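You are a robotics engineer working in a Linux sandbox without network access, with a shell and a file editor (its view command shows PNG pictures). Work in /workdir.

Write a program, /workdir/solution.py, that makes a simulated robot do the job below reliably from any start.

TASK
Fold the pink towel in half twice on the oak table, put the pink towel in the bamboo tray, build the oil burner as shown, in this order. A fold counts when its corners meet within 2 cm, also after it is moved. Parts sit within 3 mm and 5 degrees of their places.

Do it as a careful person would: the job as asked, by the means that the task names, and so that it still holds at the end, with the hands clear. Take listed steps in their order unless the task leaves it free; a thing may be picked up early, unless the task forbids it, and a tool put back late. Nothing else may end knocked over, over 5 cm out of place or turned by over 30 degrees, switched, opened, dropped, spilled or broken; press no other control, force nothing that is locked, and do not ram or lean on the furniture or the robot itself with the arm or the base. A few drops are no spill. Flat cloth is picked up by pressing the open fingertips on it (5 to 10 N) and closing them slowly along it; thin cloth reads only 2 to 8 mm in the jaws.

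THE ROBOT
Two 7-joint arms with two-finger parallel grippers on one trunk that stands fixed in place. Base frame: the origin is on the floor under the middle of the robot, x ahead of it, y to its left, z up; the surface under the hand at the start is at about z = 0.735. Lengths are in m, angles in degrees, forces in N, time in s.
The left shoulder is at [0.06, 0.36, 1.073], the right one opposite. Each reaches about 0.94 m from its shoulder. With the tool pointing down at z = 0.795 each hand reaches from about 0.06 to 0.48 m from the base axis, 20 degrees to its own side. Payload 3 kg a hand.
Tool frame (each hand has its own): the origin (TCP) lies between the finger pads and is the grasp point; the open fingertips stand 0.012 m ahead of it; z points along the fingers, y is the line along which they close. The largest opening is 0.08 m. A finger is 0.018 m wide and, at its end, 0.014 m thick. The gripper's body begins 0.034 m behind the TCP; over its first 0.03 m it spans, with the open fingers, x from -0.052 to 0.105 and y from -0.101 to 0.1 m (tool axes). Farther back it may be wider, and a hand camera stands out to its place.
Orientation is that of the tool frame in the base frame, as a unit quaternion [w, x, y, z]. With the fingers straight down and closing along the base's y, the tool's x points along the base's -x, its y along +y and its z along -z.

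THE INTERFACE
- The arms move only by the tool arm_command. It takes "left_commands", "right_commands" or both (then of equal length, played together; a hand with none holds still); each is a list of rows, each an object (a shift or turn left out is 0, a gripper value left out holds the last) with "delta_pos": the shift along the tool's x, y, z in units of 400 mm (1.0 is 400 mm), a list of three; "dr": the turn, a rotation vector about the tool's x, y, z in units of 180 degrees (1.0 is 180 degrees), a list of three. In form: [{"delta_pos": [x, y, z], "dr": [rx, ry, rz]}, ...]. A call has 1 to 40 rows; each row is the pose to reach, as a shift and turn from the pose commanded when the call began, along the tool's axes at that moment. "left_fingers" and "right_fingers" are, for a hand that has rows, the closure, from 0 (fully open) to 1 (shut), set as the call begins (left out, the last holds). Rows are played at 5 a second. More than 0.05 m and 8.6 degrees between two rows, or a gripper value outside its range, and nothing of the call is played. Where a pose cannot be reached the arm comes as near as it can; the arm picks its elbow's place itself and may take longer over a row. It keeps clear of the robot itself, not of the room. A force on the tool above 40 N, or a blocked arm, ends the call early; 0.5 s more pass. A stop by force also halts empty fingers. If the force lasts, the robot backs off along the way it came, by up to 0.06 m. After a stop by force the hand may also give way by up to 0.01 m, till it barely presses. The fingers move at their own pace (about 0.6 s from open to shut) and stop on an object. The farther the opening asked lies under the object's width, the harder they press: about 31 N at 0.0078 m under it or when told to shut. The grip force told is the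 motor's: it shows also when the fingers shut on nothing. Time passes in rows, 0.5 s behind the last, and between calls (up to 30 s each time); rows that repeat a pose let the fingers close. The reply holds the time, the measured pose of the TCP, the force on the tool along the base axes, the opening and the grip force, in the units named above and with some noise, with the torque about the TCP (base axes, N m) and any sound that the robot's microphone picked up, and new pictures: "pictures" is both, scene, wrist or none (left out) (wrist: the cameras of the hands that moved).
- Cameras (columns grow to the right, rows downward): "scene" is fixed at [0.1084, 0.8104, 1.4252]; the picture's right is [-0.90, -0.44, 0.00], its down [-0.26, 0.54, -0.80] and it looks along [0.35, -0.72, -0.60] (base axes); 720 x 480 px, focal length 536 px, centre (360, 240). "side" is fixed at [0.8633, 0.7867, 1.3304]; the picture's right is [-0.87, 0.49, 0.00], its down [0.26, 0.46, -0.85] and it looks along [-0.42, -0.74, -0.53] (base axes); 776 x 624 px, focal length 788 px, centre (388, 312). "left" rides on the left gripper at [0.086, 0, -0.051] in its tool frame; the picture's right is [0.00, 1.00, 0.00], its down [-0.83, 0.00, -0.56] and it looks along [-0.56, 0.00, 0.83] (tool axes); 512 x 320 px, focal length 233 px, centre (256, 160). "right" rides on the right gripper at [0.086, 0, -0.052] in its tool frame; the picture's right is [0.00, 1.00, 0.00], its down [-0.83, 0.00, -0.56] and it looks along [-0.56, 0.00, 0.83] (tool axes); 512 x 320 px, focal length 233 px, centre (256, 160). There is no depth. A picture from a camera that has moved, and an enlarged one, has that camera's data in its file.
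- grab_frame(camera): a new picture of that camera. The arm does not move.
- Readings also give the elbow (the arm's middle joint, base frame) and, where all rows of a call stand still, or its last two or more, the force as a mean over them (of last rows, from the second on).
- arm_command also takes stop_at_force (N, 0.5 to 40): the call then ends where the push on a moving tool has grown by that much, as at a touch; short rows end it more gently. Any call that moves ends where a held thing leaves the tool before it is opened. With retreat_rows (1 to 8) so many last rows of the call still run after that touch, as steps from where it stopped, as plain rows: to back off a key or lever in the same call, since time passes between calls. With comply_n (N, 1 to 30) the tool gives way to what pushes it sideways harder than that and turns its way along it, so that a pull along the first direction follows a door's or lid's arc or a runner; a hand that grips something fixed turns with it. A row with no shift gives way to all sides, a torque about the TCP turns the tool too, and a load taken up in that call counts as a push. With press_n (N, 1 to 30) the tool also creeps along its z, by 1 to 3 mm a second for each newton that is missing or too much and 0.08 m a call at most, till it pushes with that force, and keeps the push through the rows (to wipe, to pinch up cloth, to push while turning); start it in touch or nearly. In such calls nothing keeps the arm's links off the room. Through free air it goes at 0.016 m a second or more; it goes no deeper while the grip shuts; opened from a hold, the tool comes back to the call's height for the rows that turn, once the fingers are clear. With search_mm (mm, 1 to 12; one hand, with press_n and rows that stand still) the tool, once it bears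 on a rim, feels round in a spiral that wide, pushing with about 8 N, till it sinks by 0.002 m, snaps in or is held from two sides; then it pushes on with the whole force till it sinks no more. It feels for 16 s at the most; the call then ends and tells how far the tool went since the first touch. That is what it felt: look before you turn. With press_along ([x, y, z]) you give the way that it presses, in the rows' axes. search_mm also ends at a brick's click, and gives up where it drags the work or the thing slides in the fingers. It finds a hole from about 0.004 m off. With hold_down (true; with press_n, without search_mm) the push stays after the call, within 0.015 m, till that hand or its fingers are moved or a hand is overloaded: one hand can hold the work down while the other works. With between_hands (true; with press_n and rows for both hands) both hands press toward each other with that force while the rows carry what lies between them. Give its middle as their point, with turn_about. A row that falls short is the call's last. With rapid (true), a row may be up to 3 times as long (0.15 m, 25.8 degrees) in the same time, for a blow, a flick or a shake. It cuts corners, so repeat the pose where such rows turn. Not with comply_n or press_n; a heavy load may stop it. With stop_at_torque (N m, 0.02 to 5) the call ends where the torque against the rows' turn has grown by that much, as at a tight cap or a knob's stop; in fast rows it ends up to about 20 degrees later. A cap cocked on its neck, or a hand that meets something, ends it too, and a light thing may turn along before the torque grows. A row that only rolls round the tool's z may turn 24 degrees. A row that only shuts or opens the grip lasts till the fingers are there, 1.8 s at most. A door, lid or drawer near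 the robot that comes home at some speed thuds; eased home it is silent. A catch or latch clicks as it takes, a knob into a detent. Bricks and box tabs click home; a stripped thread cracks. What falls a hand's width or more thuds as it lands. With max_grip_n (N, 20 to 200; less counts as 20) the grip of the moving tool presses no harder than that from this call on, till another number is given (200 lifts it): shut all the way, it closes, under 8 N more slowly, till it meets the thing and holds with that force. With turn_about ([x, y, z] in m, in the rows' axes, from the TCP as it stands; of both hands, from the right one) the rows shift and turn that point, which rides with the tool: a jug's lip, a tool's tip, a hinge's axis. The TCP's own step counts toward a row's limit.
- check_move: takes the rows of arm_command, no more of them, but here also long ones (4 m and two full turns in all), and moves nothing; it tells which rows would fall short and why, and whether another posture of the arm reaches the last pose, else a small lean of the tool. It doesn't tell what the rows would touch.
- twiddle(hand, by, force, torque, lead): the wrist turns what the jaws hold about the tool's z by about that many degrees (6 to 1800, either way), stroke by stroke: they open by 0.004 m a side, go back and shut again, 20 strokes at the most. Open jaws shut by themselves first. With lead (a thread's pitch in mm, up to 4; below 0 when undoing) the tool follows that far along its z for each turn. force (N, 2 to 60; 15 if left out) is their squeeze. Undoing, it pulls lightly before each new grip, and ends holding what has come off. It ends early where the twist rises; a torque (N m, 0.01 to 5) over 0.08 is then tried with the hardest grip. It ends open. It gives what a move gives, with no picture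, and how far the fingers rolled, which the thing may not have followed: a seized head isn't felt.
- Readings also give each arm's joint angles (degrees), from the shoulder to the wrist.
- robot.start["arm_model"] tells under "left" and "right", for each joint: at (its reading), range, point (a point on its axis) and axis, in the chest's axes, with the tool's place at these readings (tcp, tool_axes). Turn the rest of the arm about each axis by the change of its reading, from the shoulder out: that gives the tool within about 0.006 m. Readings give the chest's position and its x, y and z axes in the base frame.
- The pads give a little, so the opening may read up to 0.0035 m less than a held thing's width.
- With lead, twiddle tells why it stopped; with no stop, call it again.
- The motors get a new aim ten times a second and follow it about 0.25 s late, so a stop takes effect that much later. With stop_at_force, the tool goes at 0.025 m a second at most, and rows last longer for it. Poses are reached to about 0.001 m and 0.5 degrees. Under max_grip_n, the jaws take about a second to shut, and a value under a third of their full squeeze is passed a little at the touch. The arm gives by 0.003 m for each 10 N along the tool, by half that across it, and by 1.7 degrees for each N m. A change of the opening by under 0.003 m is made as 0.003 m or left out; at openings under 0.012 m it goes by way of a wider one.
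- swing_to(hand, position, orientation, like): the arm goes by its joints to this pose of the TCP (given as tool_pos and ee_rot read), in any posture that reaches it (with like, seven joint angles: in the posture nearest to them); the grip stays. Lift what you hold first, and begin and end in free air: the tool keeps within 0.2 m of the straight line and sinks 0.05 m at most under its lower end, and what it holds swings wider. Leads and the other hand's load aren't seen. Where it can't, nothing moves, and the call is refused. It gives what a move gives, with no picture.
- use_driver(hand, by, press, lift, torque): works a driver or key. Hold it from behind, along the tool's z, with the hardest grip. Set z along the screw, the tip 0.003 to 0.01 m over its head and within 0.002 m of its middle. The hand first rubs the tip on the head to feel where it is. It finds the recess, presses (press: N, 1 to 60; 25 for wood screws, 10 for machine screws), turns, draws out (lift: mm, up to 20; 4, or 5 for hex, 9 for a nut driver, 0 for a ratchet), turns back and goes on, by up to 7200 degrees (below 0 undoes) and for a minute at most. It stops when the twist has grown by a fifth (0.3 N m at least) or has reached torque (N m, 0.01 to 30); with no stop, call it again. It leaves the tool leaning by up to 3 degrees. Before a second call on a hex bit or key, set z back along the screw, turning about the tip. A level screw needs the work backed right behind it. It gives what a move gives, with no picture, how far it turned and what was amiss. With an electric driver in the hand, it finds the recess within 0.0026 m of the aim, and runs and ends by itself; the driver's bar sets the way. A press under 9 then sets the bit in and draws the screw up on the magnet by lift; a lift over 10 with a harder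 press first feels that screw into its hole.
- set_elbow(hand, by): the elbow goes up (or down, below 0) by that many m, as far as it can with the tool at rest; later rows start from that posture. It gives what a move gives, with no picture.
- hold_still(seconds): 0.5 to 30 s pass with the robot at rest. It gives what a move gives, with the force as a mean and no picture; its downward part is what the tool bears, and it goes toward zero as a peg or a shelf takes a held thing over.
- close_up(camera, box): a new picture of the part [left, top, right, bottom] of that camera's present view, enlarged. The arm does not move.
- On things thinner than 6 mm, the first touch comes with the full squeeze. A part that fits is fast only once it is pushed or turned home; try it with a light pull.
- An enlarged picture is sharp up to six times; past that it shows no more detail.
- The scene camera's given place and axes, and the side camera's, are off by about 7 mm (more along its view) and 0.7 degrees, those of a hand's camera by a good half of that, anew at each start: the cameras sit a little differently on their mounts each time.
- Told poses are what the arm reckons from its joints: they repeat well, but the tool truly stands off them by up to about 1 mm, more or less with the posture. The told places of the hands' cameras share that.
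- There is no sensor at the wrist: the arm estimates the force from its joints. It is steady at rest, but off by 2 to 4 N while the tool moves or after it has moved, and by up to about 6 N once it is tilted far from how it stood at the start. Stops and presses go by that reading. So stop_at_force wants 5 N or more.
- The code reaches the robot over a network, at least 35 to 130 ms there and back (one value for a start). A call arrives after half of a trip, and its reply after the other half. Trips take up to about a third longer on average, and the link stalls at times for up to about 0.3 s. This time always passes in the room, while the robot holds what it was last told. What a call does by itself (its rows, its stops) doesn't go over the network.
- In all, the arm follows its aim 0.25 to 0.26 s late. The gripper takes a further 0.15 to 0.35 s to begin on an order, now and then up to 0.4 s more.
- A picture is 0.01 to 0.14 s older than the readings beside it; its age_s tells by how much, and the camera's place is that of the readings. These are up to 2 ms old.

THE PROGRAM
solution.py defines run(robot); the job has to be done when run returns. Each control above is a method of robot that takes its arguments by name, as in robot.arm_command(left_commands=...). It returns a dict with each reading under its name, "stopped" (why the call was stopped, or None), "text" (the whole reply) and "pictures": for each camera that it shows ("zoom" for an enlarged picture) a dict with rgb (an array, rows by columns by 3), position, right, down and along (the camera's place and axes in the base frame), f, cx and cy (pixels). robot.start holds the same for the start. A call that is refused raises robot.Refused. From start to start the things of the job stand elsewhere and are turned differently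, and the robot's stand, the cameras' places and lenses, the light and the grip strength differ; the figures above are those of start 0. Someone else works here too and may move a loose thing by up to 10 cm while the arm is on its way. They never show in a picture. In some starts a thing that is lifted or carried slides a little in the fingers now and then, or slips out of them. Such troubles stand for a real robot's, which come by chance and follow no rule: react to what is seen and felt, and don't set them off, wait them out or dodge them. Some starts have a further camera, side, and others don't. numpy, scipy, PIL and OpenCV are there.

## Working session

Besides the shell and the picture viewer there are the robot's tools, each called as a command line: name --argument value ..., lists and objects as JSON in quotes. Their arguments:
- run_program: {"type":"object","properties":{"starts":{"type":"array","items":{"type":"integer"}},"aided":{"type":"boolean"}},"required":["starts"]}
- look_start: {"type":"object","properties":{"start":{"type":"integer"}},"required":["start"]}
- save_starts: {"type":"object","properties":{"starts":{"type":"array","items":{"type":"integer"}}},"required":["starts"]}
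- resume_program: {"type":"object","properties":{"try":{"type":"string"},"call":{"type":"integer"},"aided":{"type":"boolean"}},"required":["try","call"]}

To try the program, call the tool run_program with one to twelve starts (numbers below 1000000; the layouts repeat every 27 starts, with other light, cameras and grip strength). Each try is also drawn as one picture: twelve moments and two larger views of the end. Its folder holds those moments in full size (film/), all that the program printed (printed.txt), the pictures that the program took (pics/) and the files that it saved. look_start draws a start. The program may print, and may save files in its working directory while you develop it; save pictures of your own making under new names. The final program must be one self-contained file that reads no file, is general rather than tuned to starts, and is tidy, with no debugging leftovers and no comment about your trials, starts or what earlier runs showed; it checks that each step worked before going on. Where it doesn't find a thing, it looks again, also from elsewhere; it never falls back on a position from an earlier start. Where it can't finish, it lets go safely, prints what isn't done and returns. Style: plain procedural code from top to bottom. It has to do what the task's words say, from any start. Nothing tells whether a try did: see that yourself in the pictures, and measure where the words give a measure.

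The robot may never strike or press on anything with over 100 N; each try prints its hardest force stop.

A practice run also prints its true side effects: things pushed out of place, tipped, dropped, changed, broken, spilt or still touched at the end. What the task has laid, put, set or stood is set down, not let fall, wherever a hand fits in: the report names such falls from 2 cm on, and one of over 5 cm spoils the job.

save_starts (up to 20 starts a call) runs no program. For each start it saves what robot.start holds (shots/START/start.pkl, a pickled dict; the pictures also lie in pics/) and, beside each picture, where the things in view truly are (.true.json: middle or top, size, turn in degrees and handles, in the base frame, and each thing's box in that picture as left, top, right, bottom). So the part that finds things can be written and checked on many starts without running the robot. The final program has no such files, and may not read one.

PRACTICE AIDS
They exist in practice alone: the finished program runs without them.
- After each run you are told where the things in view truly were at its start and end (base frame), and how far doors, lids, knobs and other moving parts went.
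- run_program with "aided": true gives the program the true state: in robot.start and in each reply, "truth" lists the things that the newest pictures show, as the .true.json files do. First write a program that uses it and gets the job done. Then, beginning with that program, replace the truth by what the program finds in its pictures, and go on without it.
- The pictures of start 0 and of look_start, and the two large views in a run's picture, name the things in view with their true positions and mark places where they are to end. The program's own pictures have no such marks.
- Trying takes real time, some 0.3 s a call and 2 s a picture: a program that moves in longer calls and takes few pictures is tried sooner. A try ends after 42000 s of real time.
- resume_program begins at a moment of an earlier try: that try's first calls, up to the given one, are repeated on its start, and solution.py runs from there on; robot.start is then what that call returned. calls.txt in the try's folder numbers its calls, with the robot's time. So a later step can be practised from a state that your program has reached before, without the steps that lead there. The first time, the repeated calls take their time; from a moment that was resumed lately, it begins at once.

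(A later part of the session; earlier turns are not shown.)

run_program --starts '[41,33,39,36,30,31,45,43,44,47,49,53]' --aided true

```text
start 41: the program ran to its end; ended at 1126 s after 544 calls; force stops 0; side effects: gt towel is still touched; picture: runs/075_start41/film.png
truly, at the start (base frame, m): pink towel middle [0.593, 0.059, 0.754], its own corners [[0.547, 0.117, 0.738], [0.511, -0.035, 0.738], [0.724, 0.027, 0.74], [0.595, 0.181, 0.751]], 32% lying open; oak table top [0.635, 0.06, 0.735], turned -90.0 degrees; bamboo tray top [0.495, -0.285, 0.74], turned -90.0 degrees; burner base middle [0.618, 0.281, 0.746], turned -89.0 degrees; unlit tealight middle [0.499, 0.272, 0.747], turned 32.0 degrees; burner chimney middle [0.516, 0.343, 0.773], turned -89.0 degrees; oil dish middle [0.338, 0.194, 0.745], turned 5.0 degrees; geranium oil bottle middle [0.365, 0.315, 0.765], turned 80.0 degrees; geranium oil bottle middle [0.386, 0.573, 0.765], turned -41.0 degrees; burner parts tray middle [0.54, 0.289, 0.739], turned -89.0 degrees; oil burner leaflet middle [0.839, 0.117, 0.868], turned -92.0 degrees; bamboo tray middle [0.495, -0.285, 0.745], turned -90.0 degrees
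truly, at the end (base frame, m): pink towel middle [0.44, 0.136, 0.752], its own corners [[0.462, 0.284, 0.864], [0.408, 0.137, 0.738], [0.353, -0.092, 0.745], [0.483, 0.206, 0.742]], 42% lying open; oak table top [0.635, 0.06, 0.735], turned -90.0 degrees; bamboo tray top [0.495, -0.285, 0.74], turned -90.0 degrees; burner base middle [0.618, 0.281, 0.746], turned -89.0 degrees; unlit tealight middle [0.497, 0.324, 0.747], turned 12.0 degrees; burner chimney middle [0.518, 0.444, 0.769], turned -89.0 degrees; oil dish middle [0.439, 0.504, 0.745], turned 145.0 degrees; geranium oil bottle middle [0.398, 0.423, 0.765], turned 80.0 degrees; geranium oil bottle middle [0.386, 0.573, 0.765], turned -41.0 degrees; burner parts tray middle [0.54, 0.289, 0.739], turned -89.0 degrees; bamboo tray middle [0.495, -0.285, 0.745], turned -90.0 degrees; oil burner leaflet middle [0.839, 0.117, 0.868], turned -92.0 degrees

start 33: the program ran to its end; ended at 1255 s after 647 calls; force stops 2, the hardest at 42 N; side effects: none; picture: runs/075_start33/film.png
truly, at the start (base frame, m): pink towel middle [0.595, -0.125, 0.754], its own corners [[0.572, -0.054, 0.738], [0.486, -0.184, 0.738], [0.714, -0.206, 0.738], [0.634, 0.004, 0.738]], 33% lying open; oak table top [0.685, -0.09, 0.735], turned -90.0 degrees; bamboo tray top [0.545, -0.435, 0.74], turned -90.0 degrees; burner base middle [0.668, 0.208, 0.746], turned -69.0 degrees; unlit tealight middle [0.445, 0.474, 0.743], turned -9.0 degrees; burner chimney middle [0.559, 0.435, 0.769], turned 165.0 degrees; oil dish middle [0.372, 0.291, 0.745], turned -23.0 degrees; geranium oil bottle middle [0.581, 0.1, 0.769], turned 156.0 degrees; geranium oil bottle middle [0.388, 0.117, 0.765], turned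 4.0 degrees; burner parts tray middle [0.591, 0.189, 0.739], turned -69.0 degrees; oil burner leaflet middle [0.893, -0.097, 0.868], turned -97.0 degrees; bamboo tray middle [0.545, -0.435, 0.745], turned -90.0 degrees
truly, at the end (base frame, m): pink towel middle [0.547, -0.456, 0.755], its own corners [[0.628, -0.525, 0.759], [0.643, -0.521, 0.762], [0.631, -0.541, 0.768], [0.631, -0.467, 0.743]], 25% lying open; oak table top [0.685, -0.09, 0.735], turned -90.0 degrees; bamboo tray top [0.542, -0.449, 0.74], turned -91.0 degrees; burner base middle [0.668, 0.208, 0.746], turned -69.0 degrees; unlit tealight middle [0.445, 0.474, 0.743], turned -9.0 degrees; burner chimney middle [0.559, 0.435, 0.769], turned 165.0 degrees; oil dish middle [0.372, 0.291, 0.745], turned -23.0 degrees; geranium oil bottle middle [0.584, 0.332, 0.765], turned 155.0 degrees; geranium oil bottle middle [0.463, 0.291, 0.765], turned 4.0 degrees; oil burner leaflet middle [0.893, -0.097, 0.868], turned -97.0 degrees; burner parts tray middle [0.591, 0.189, 0.739], turned -69.0 degrees
truly, parts that move: foot soak pump slides from 0 (shut) to 13 (open) mm: -0 at the start, -0 to -0 on the way, -0 at the end

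start 39: the program ran to its end; ended at 1229 s after 661 calls; force stops 3, the hardest at 40 N; side effects: none; picture: runs/075_start39/film.png
truly, at the start (base frame, m): pink towel middle [0.645, -0.095, 0.754], its own corners [[0.635, -0.026, 0.738], [0.527, -0.135, 0.738], [0.746, -0.19, 0.74], [0.712, 0.035, 0.74]], 35% lying open; oak table top [0.735, -0.04, 0.735], turned -90.0 degrees; bamboo tray top [0.595, -0.385, 0.74], turned -90.0 degrees; burner base middle [0.69, 0.205, 0.746], turned -97.0 degrees; unlit tealight middle [0.692, 0.462, 0.743], turned 35.0 degrees; burner chimney middle [0.598, 0.282, 0.773], turned -97.0 degrees; oil dish middle [0.483, 0.424, 0.745], turned -68.0 degrees; geranium oil bottle middle [0.424, 0.231, 0.765], turned 85.0 degrees; geranium oil bottle middle [0.608, 0.22, 0.769], turned -83.0 degrees; burner parts tray middle [0.613, 0.225, 0.739], turned -97.0 degrees; bamboo tray middle [0.595, -0.385, 0.745], turned -90.0 degrees; oil burner leaflet middle [0.884, -0.159, 0.868], turned -93.0 degrees
truly, at the end (base frame, m): pink towel middle [0.632, -0.372, 0.754], its own corners [[0.663, -0.483, 0.766], [0.662, -0.466, 0.745], [0.68, -0.464, 0.754], [0.687, -0.479, 0.763]], 26% lying open; oak table top [0.735, -0.04, 0.735], turned -90.0 degrees; bamboo tray top [0.638, -0.362, 0.74], turned -83.0 degrees; burner base middle [0.687, 0.204, 0.746], turned -96.0 degrees; unlit tealight middle [0.692, 0.462, 0.743], turned 35.0 degrees; burner chimney middle [0.634, 0.378, 0.769], turned -97.0 degrees; oil dish middle [0.483, 0.424, 0.745], turned -68.0 degrees; geranium oil bottle middle [0.53, 0.312, 0.769], turned 86.0 degrees; geranium oil bottle middle [0.734, 0.358, 0.765], turned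 -83.0 degrees; till cash key middle [0.309, 0.687, 1.074], slid to -0.0 (shut 0.0, open 0.002); oil burner leaflet middle [0.887, -0.158, 0.868], turned -92.0 degrees; burner parts tray middle [0.61, 0.221, 0.739], turned -96.0 degrees; bamboo tray middle [0.638, -0.362, 0.745], turned -83.0 degrees
truly, parts that move: till cash key slides from 0 (shut) to 2 (open) mm: -0 at the start, -0 to -0 on the way, -0 at the end

start 36: the program ran to its end; ended at 1158 s after 590 calls; force stops 3, the hardest at 40 N; side effects: none; picture: runs/075_start36/film.png
truly, at the start (base frame, m): pink towel middle [0.551, -0.072, 0.755], its own corners [[0.557, -0.003, 0.738], [0.43, -0.088, 0.738], [0.632, -0.185, 0.74], [0.612, 0.028, 0.738]], 32% lying open; oak table top [0.635, -0.09, 0.735], turned -90.0 degrees; bamboo tray top [0.495, -0.435, 0.74], turned -90.0 degrees; burner base middle [0.639, 0.157, 0.746], turned -91.0 degrees; unlit tealight middle [0.477, 0.102, 0.747], turned -171.0 degrees; burner chimney middle [0.54, 0.225, 0.773], turned -91.0 degrees; oil dish middle [0.407, 0.398, 0.745], turned -107.0 degrees; geranium oil bottle middle [0.376, 0.122, 0.765], turned -135.0 degrees; geranium oil bottle middle [0.47, 0.206, 0.769], turned -174.0 degrees; bamboo tray middle [0.495, -0.435, 0.745], turned -90.0 degrees; burner parts tray middle [0.561, 0.169, 0.739], turned -91.0 degrees; oil burner leaflet middle [0.844, -0.188, 0.868], turned -93.0 degrees
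truly, at the end (base frame, m): pink towel middle [0.547, -0.407, 0.754], its own corners [[0.631, -0.464, 0.749], [0.628, -0.482, 0.779], [0.621, -0.486, 0.784], [0.65, -0.462, 0.744]], 27% lying open; oak table top [0.635, -0.09, 0.735], turned -90.0 degrees; bamboo tray top [0.539, -0.432, 0.74], turned -84.0 degrees; burner base middle [0.655, 0.163, 0.746], turned -90.0 degrees; unlit tealight middle [0.491, 0.174, 0.747], turned -130.0 degrees; burner chimney middle [0.536, 0.332, 0.769], turned -91.0 degrees; oil dish middle [0.407, 0.398, 0.745], turned -107.0 degrees; geranium oil bottle middle [0.496, 0.412, 0.765], turned -135.0 degrees; geranium oil bottle middle [0.396, 0.273, 0.765], turned -174.0 degrees; oil burner leaflet middle [0.844, -0.188, 0.868], turned -93.0 degrees; burner parts tray middle [0.578, 0.173, 0.739], turned -90.0 degrees

start 30: the program ran to its end; ended at 1181 s after 583 calls; force stops 3, the hardest at 46 N; side effects: none; picture: runs/075_start30/film.png
truly, at the start (base frame, m): pink towel middle [0.664, -0.053, 0.754], its own corners [[0.632, 0.008, 0.738], [0.572, -0.136, 0.738], [0.796, -0.106, 0.739], [0.701, 0.097, 0.739]], 34% lying open; oak table top [0.785, -0.04, 0.735], turned -90.0 degrees; bamboo tray top [0.645, -0.385, 0.74], turned -90.0 degrees; burner base middle [0.774, 0.249, 0.746], turned -126.0 degrees; unlit tealight middle [0.62, 0.436, 0.743], turned 129.0 degrees; burner chimney middle [0.631, 0.248, 0.773], turned -55.0 degrees; oil dish middle [0.561, 0.133, 0.746], turned 68.0 degrees; geranium oil bottle middle [0.709, 0.485, 0.765], turned -51.0 degrees; geranium oil bottle middle [0.524, 0.521, 0.765], turned -18.0 degrees; burner parts tray middle [0.708, 0.247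, 0.739], turned -99.0 degrees; bamboo tray middle [0.645, -0.385, 0.745], turned -90.0 degrees
truly, at the end (base frame, m): pink towel middle [0.611, -0.055, 0.739], its own corners [[0.492, 0.153, 0.74], [0.457, -0.238, 0.738], [0.682, -0.247, 0.747], [0.685, 0.13, 0.743]], 86% lying open; oak table top [0.785, -0.04, 0.735], turned -90.0 degrees; bamboo tray top [0.665, -0.375, 0.74], turned -87.0 degrees; burner base middle [0.774, 0.249, 0.746], turned -126.0 degrees; unlit tealight middle [0.62, 0.436, 0.743], turned 129.0 degrees; burner chimney middle [0.549, 0.354, 0.769], turned -50.0 degrees; oil dish middle [0.525, 0.221, 0.745], turned 126.0 degrees; geranium oil bottle middle [0.709, 0.485, 0.765], turned -51.0 degrees; geranium oil bottle middle [0.524, 0.521, 0.765], turned -18.0 degrees; oil burner leaflet middle [1.007, -0.116, 0.868], turned -93.0 degrees; till cash drawer middle [0.24, 0.735, 0.956], slid to 0.0 (shut 0.0, open 0.3); burner parts tray middle [0.708, 0.247, 0.739], turned -99.0 degrees; bamboo tray middle [0.665, -0.375, 0.745], turned -87.0 degrees
truly, parts that move: till cash drawer slides from 0 (shut) to 300 (open) mm: 0 at the start, 0 to 0 on the way, 0 at the end; foot soak pump slides from 0 (shut) to 13 (open) mm: -0 at the start, -0 to -0 on the way, -0 at the end; tan lotion pump slides from 0 (shut) to 13 (open) mm: -0 at the start, -0 to -0 on the way, -0 at the end

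start 31: the program ran to its end; ended at 1165 s after 595 calls; force stops 4, the hardest at 40 N; side effects: gt towel is still touched; picture: runs/075_start31/film.png
truly, at the start (base frame, m): pink towel middle [0.657, -0.123, 0.755], its own corners [[0.631, -0.052, 0.738], [0.549, -0.187, 0.738], [0.779, -0.203, 0.738], [0.672, -0.001, 0.738]], 33% lying open; oak table top [0.785, -0.09, 0.735], turned -90.0 degrees; bamboo tray top [0.645, -0.435, 0.74], turned -90.0 degrees; burner base middle [0.746, 0.174, 0.746], turned -109.0 degrees; unlit tealight middle [0.474, 0.316, 0.743], turned 81.0 degrees; burner chimney middle [0.673, 0.268, 0.773], turned -109.0 degrees; oil dish middle [0.705, 0.341, 0.746], turned 90.0 degrees; geranium oil bottle middle [0.476, 0.393, 0.765], turned 169.0 degrees; geranium oil bottle middle [0.472, 0.01, 0.765], turned 13.0 degrees; bamboo tray middle [0.645, -0.435, 0.745], turned -90.0 degrees; burner parts tray middle [0.676, 0.209, 0.739], turned -109.0 degrees; oil burner leaflet middle [0.984, -0.098, 0.868], turned -86.0 degrees
truly, at the end (base frame, m): pink towel middle [0.55, -0.014, 0.751], its own corners [[0.529, 0.087, 0.738], [0.602, -0.247, 0.741], [0.533, -0.035, 0.738], [0.56, 0.145, 0.858]], 48% lying open; oak table top [0.785, -0.09, 0.735], turned -90.0 degrees; bamboo tray top [0.679, -0.427, 0.74], turned -85.0 degrees; burner base middle [0.748, 0.174, 0.746], turned -109.0 degrees; unlit tealight middle [0.474, 0.316, 0.743], turned 81.0 degrees; burner chimney middle [0.674, 0.268, 0.773], turned -109.0 degrees; oil dish middle [0.705, 0.341, 0.746], turned 91.0 degrees; geranium oil bottle middle [0.476, 0.393, 0.765], turned 169.0 degrees; geranium oil bottle middle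 [0.586, 0.272, 0.769], turned 14.0 degrees; burner parts tray middle [0.677, 0.208, 0.739], turned -109.0 degrees; bamboo tray middle [0.679, -0.427, 0.745], turned -85.0 degrees; oil burner leaflet middle [0.984, -0.098, 0.868], turned -86.0 degrees
truly, parts that move: till cash drawer slides from 0 (shut) to 300 (open) mm: 0 at the start, 0 to 0 on the way, 0 at the end

start 45: the program ran to its end; ended at 1118 s after 539 calls; force stops 1, the hardest at 51 N; side effects: none; picture: runs/075_start45/film.png
truly, at the start (base frame, m): pink towel middle [0.491, -0.026, 0.754], its own corners [[0.48, 0.047, 0.738], [0.373, -0.065, 0.738], [0.592, -0.12, 0.739], [0.566, 0.093, 0.741]], 34% lying open; oak table top [0.585, -0.04, 0.735], turned -90.0 degrees; bamboo tray top [0.445, -0.385, 0.74], turned -90.0 degrees; burner base middle [0.491, 0.273, 0.746], turned -91.0 degrees; unlit tealight middle [0.351, 0.224, 0.747], turned -77.0 degrees; burner chimney middle [0.618, 0.307, 0.769], turned -2.0 degrees; oil dish middle [0.405, 0.345, 0.749], turned 10.0 degrees; geranium oil bottle middle [0.361, 0.505, 0.765], turned 18.0 degrees; geranium oil bottle middle [0.467, 0.487, 0.765], turned -25.0 degrees; oil burner leaflet middle [0.787, -0.032, 0.868], turned -96.0 degrees; burner parts tray middle [0.413, 0.284, 0.739], turned -91.0 degrees; bamboo tray middle [0.445, -0.385, 0.745], turned -90.0 degrees
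truly, at the end (base frame, m): pink towel middle [0.417, -0.05, 0.743], its own corners [[0.392, -0.257, 0.751], [0.331, 0.125, 0.76], [0.368, 0.148, 0.738], [0.417, -0.244, 0.738]], 45% lying open; oak table top [0.585, -0.04, 0.735], turned -90.0 degrees; bamboo tray top [0.451, -0.384, 0.74], turned -92.0 degrees; burner base middle [0.491, 0.273, 0.746], turned -91.0 degrees; unlit tealight middle [0.351, 0.224, 0.747], turned -77.0 degrees; burner chimney middle [0.626, 0.338, 0.769], turned -2.0 degrees; oil dish middle [0.405, 0.345, 0.749], turned 10.0 degrees; geranium oil bottle middle [0.361, 0.505, 0.765], turned 18.0 degrees; geranium oil bottle middle [0.467, 0.487, 0.765], turned -25.0 degrees; oil burner leaflet middle [0.787, -0.032, 0.868], turned -96.0 degrees; bamboo tray middle [0.451, -0.384, 0.745], turned -92.0 degrees; burner parts tray middle [0.413, 0.284, 0.739], turned -91.0 degrees

start 43: the program ran to its end; ended at 1102 s after 586 calls; force stops 2, the hardest at 40 N; side effects: none; picture: runs/075_start43/film.png
truly, at the start (base frame, m): pink towel middle [0.591, -0.156, 0.753], its own corners [[0.556, -0.091, 0.738], [0.495, -0.235, 0.738], [0.723, -0.213, 0.739], [0.623, -0.021, 0.74]], 33% lying open; oak table top [0.685, -0.09, 0.735], turned -90.0 degrees; bamboo tray top [0.545, -0.435, 0.74], turned -90.0 degrees; burner base middle [0.714, 0.289, 0.746], turned -115.0 degrees; unlit tealight middle [0.564, 0.286, 0.747], turned 138.0 degrees; burner chimney middle [0.442, 0.022, 0.769], turned -174.0 degrees; oil dish middle [0.643, 0.341, 0.749], turned -117.0 degrees; geranium oil bottle middle [0.444, 0.391, 0.765], turned 10.0 degrees; geranium oil bottle middle [0.644, 0.433, 0.769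], turned 162.0 degrees; burner parts tray middle [0.648, 0.332, 0.739], turned -115.0 degrees; bamboo tray middle [0.545, -0.435, 0.745], turned -90.0 degrees; oil burner leaflet middle [0.89, -0.062, 0.868], turned -94.0 degrees
truly, at the end (base frame, m): pink towel middle [0.569, -0.437, 0.753], its own corners [[0.647, -0.5, 0.756], [0.655, -0.5, 0.761], [0.644, -0.528, 0.746], [0.622, -0.512, 0.743]], 26% lying open; oak table top [0.685, -0.09, 0.735], turned -90.0 degrees; bamboo tray top [0.565, -0.44, 0.74], turned -88.0 degrees; burner base middle [0.714, 0.289, 0.746], turned -115.0 degrees; unlit tealight middle [0.564, 0.286, 0.747], turned 138.0 degrees; burner chimney middle [0.427, 0.29, 0.769], turned -174.0 degrees; oil dish middle [0.643, 0.341, 0.749], turned -117.0 degrees; geranium oil bottle middle [0.444, 0.391, 0.765], turned 10.0 degrees; geranium oil bottle middle [0.644, 0.433, 0.769], turned 162.0 degrees; bamboo tray middle [0.565, -0.44, 0.745], turned -88.0 degrees; burner parts tray middle [0.648, 0.332, 0.739], turned -115.0 degrees

start 44: the program ran to its end; ended at 1137 s after 562 calls; force stops 8, the hardest at 51 N; side effects: none; picture: runs/075_start44/film.png
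truly, at the start (base frame, m): pink towel middle [0.54, -0.087, 0.754], its own corners [[0.5, -0.027, 0.738], [0.451, -0.173, 0.738], [0.673, -0.125, 0.739], [0.537, 0.053, 0.739]], 34% lying open; oak table top [0.685, -0.09, 0.735], turned -90.0 degrees; bamboo tray top [0.545, -0.435, 0.74], turned -90.0 degrees; burner base middle [0.613, 0.245, 0.746], turned -90.0 degrees; unlit tealight middle [0.519, 0.124, 0.743], turned -59.0 degrees; burner chimney middle [0.448, 0.308, 0.773], turned 38.0 degrees; oil dish middle [0.456, 0.449, 0.745], turned -140.0 degrees; geranium oil bottle middle [0.506, 0.231, 0.769], turned -164.0 degrees; geranium oil bottle middle [0.4, 0.044, 0.765], turned 172.0 degrees; burner parts tray middle [0.535, 0.255, 0.739], turned -90.0 degrees; oil burner leaflet middle [0.853, -0.162, 0.868], turned -98.0 degrees; bamboo tray middle [0.545, -0.435, 0.745], turned -90.0 degrees
truly, at the end (base frame, m): pink towel middle [0.57, -0.437, 0.752], its own corners [[0.633, -0.538, 0.763], [0.635, -0.528, 0.747], [0.629, -0.528, 0.743], [0.623, -0.536, 0.779]], 26% lying open; oak table top [0.685, -0.09, 0.735], turned -90.0 degrees; bamboo tray top [0.571, -0.426, 0.74], turned -86.0 degrees; burner base middle [0.612, 0.235, 0.746], turned -90.0 degrees; unlit tealight middle [0.506, 0.174, 0.747], turned -66.0 degrees; burner chimney middle [0.447, 0.298, 0.773], turned 38.0 degrees; oil dish middle [0.456, 0.449, 0.745], turned -140.0 degrees; geranium oil bottle middle [0.527, 0.393, 0.765], turned -163.0 degrees; geranium oil bottle middle [0.706, 0.273, 0.765], turned 172.0 degrees; till cash key middle [0.259, 0.637, 1.074], slid to -0.0 (shut 0.0, open 0.002); oil burner leaflet middle [0.853, -0.162, 0.868], turned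 -98.0 degrees; burner parts tray middle [0.533, 0.239, 0.739], turned -90.0 degrees; bamboo tray middle [0.571, -0.426, 0.745], turned -86.0 degrees
truly, parts that move: till cash key slides from 0 (shut) to 2 (open) mm: -0 at the start, -0 to -0 on the way, -0 at the end

start 47: the program ran to its end; ended at 1130 s after 559 calls; force stops 4, the hardest at 50 N; side effects: none; picture: runs/075_start47/film.png
truly, at the start (base frame, m): pink towel middle [0.635, -0.102, 0.755], its own corners [[0.605, -0.029, 0.738], [0.527, -0.165, 0.738], [0.751, -0.173, 0.739], [0.705, 0.039, 0.739]], 35% lying open; oak table top [0.685, -0.09, 0.735], turned -90.0 degrees; bamboo tray top [0.545, -0.435, 0.74], turned -90.0 degrees; burner base middle [0.664, 0.292, 0.746], turned -79.0 degrees; unlit tealight middle [0.384, 0.362, 0.743], turned -60.0 degrees; burner chimney middle [0.503, 0.218, 0.773], turned -156.0 degrees; oil dish middle [0.546, 0.064, 0.745], turned -70.0 degrees; geranium oil bottle middle [0.536, 0.478, 0.765], turned 102.0 degrees; geranium oil bottle middle [0.385, 0.227, 0.765], turned 17.0 degrees; burner parts tray middle [0.586, 0.287, 0.739], turned -79.0 degrees; oil burner leaflet middle [0.864, -0.154, 0.868], turned -74.0 degrees; bamboo tray middle [0.545, -0.435, 0.745], turned -90.0 degrees
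truly, at the end (base frame, m): pink towel middle [0.444, -0.107, 0.742], its own corners [[0.394, -0.307, 0.756], [0.364, 0.078, 0.748], [0.358, 0.089, 0.738], [0.411, -0.298, 0.738]], 50% lying open; oak table top [0.685, -0.09, 0.735], turned -90.0 degrees; bamboo tray top [0.567, -0.426, 0.74], turned -87.0 degrees; burner base middle [0.664, 0.292, 0.746], turned -79.0 degrees; unlit tealight middle [0.384, 0.362, 0.743], turned -60.0 degrees; burner chimney middle [0.447, 0.43, 0.769], turned -156.0 degrees; oil dish middle [0.546, 0.21, 0.749], turned -121.0 degrees; geranium oil bottle middle [0.536, 0.478, 0.765], turned 102.0 degrees; geranium oil bottle middle [0.487, 0.31, 0.769], turned 17.0 degrees; oil burner leaflet middle [0.864, -0.154, 0.868], turned -74.0 degrees; bamboo tray middle [0.567, -0.426, 0.745], turned -87.0 degrees; burner parts tray middle [0.586, 0.287, 0.739], turned -79.0 degrees
truly, parts that move: till cash drawer slides from 0 (shut) to 300 (open) mm: 0 at the start, 0 to 0 on the way, 0 at the end

start 49: the program ran to its end; ended at 1138 s after 530 calls; force stops 0; side effects: gt towel is still touched; picture: runs/075_start49/film.png
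truly, at the start (base frame, m): pink towel middle [0.675, -0.144, 0.754], its own corners [[0.661, -0.074, 0.738], [0.558, -0.188, 0.738], [0.779, -0.232, 0.738], [0.744, -0.02, 0.74]], 34% lying open; oak table top [0.785, -0.09, 0.735], turned -90.0 degrees; bamboo tray top [0.645, -0.435, 0.74], turned -90.0 degrees; burner base middle [0.729, 0.193, 0.746], turned -86.0 degrees; unlit tealight middle [0.477, 0.133, 0.743], turned -18.0 degrees; burner chimney middle [0.58, 0.115, 0.773], turned -64.0 degrees; oil dish middle [0.64, 0.441, 0.745], turned 7.0 degrees; geranium oil bottle middle [0.656, 0.141, 0.769], turned 72.0 degrees; geranium oil bottle middle [0.589, 0.364, 0.765], turned 4.0 degrees; burner parts tray middle [0.651, 0.197, 0.739], turned -86.0 degrees; bamboo tray middle [0.645, -0.435, 0.745], turned -90.0 degrees
truly, at the end (base frame, m): pink towel middle [0.575, -0.257, 0.765], its own corners [[0.584, -0.073, 0.738], [0.668, -0.287, 0.738], [0.563, -0.428, 0.862], [0.604, -0.187, 0.743]], 32% lying open; oak table top [0.785, -0.09, 0.735], turned -90.0 degrees; bamboo tray top [0.646, -0.431, 0.74], turned -90.0 degrees; burner base middle [0.729, 0.193, 0.746], turned -86.0 degrees; unlit tealight middle [0.526, 0.43, 0.743], turned -58.0 degrees; burner chimney middle [0.706, 0.37, 0.769], turned -65.0 degrees; oil dish middle [0.64, 0.441, 0.745], turned 7.0 degrees; geranium oil bottle middle [0.626, 0.269, 0.769], turned 53.0 degrees; geranium oil bottle middle [0.589, 0.364, 0.765], turned 4.0 degrees; bamboo tray middle [0.646, -0.431, 0.745], turned -90.0 degrees; burner parts tray middle [0.65, 0.197, 0.739], turned -86.0 degrees; oil burner leaflet middle [0.999, -0.195, 0.868], turned -85.0 degrees
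truly, parts that move: till cash drawer slides from 0 (shut) to 300 (open) mm: 0 at the start, 0 to 0 on the way, 0 at the end

start 53: the program ran to its end; ended at 1117 s after 565 calls; force stops 3, the hardest at 51 N; side effects: none; picture: runs/075_start53/film.png
truly, at the start (base frame, m): pink towel middle [0.666, -0.044, 0.754], its own corners [[0.618, 0.014, 0.738], [0.585, -0.14, 0.738], [0.792, -0.077, 0.765], [0.642, 0.087, 0.738]], 33% lying open; oak table top [0.735, -0.04, 0.735], turned -90.0 degrees; bamboo tray top [0.595, -0.385, 0.74], turned -90.0 degrees; burner base middle [0.754, 0.241, 0.746], turned -100.0 degrees; unlit tealight middle [0.452, 0.311, 0.743], turned 170.0 degrees; burner chimney middle [0.667, 0.322, 0.773], turned -100.0 degrees; oil dish middle [0.597, 0.142, 0.746], turned -5.0 degrees; geranium oil bottle middle [0.565, 0.512, 0.765], turned 85.0 degrees; geranium oil bottle middle [0.587, 0.317, 0.769], turned -54.0 degrees; oil burner leaflet middle [0.876, -0.118, 0.868], turned -92.0 degrees; burner parts tray middle [0.679, 0.264, 0.739], turned -100.0 degrees; bamboo tray middle [0.595, -0.385, 0.745], turned -90.0 degrees
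truly, at the end (base frame, m): pink towel middle [0.605, -0.393, 0.752], its own corners [[0.664, -0.48, 0.743], [0.656, -0.5, 0.76], [0.687, -0.484, 0.751], [0.681, -0.484, 0.743]], 28% lying open; oak table top [0.735, -0.04, 0.735], turned -90.0 degrees; bamboo tray top [0.597, -0.389, 0.74], turned -90.0 degrees; burner base middle [0.754, 0.241, 0.746], turned -100.0 degrees; unlit tealight middle [0.452, 0.311, 0.743], turned 170.0 degrees; burner chimney middle [0.667, 0.322, 0.773], turned -100.0 degrees; oil dish middle [0.597, 0.218, 0.749], turned 65.0 degrees; geranium oil bottle middle [0.565, 0.512, 0.765], turned 85.0 degrees; geranium oil bottle middle [0.587, 0.317, 0.769], turned -54.0 degrees; till cash key middle [0.309, 0.687, 1.074], slid to -0.0 (shut 0.0, open 0.002); oil burner leaflet middle [0.876, -0.118, 0.868], turned -92.0 degrees; till void key middle [0.309, 0.756, 1.096], slid to -0.0 (shut 0.0, open 0.002); burner parts tray middle [0.679, 0.264, 0.739], turned -100.0 degrees; bamboo tray middle [0.597, -0.389, 0.745], turned -90.0 degrees
truly, parts that move: till cash key slides from 0 (shut) to 2 (open) mm: -0 at the start, -0 to -0 on the way, -0 at the end; till void key slides from 0 (shut) to 2 (open) mm: -0 at the start, -0 to -0 on the way, -0 at the end
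```

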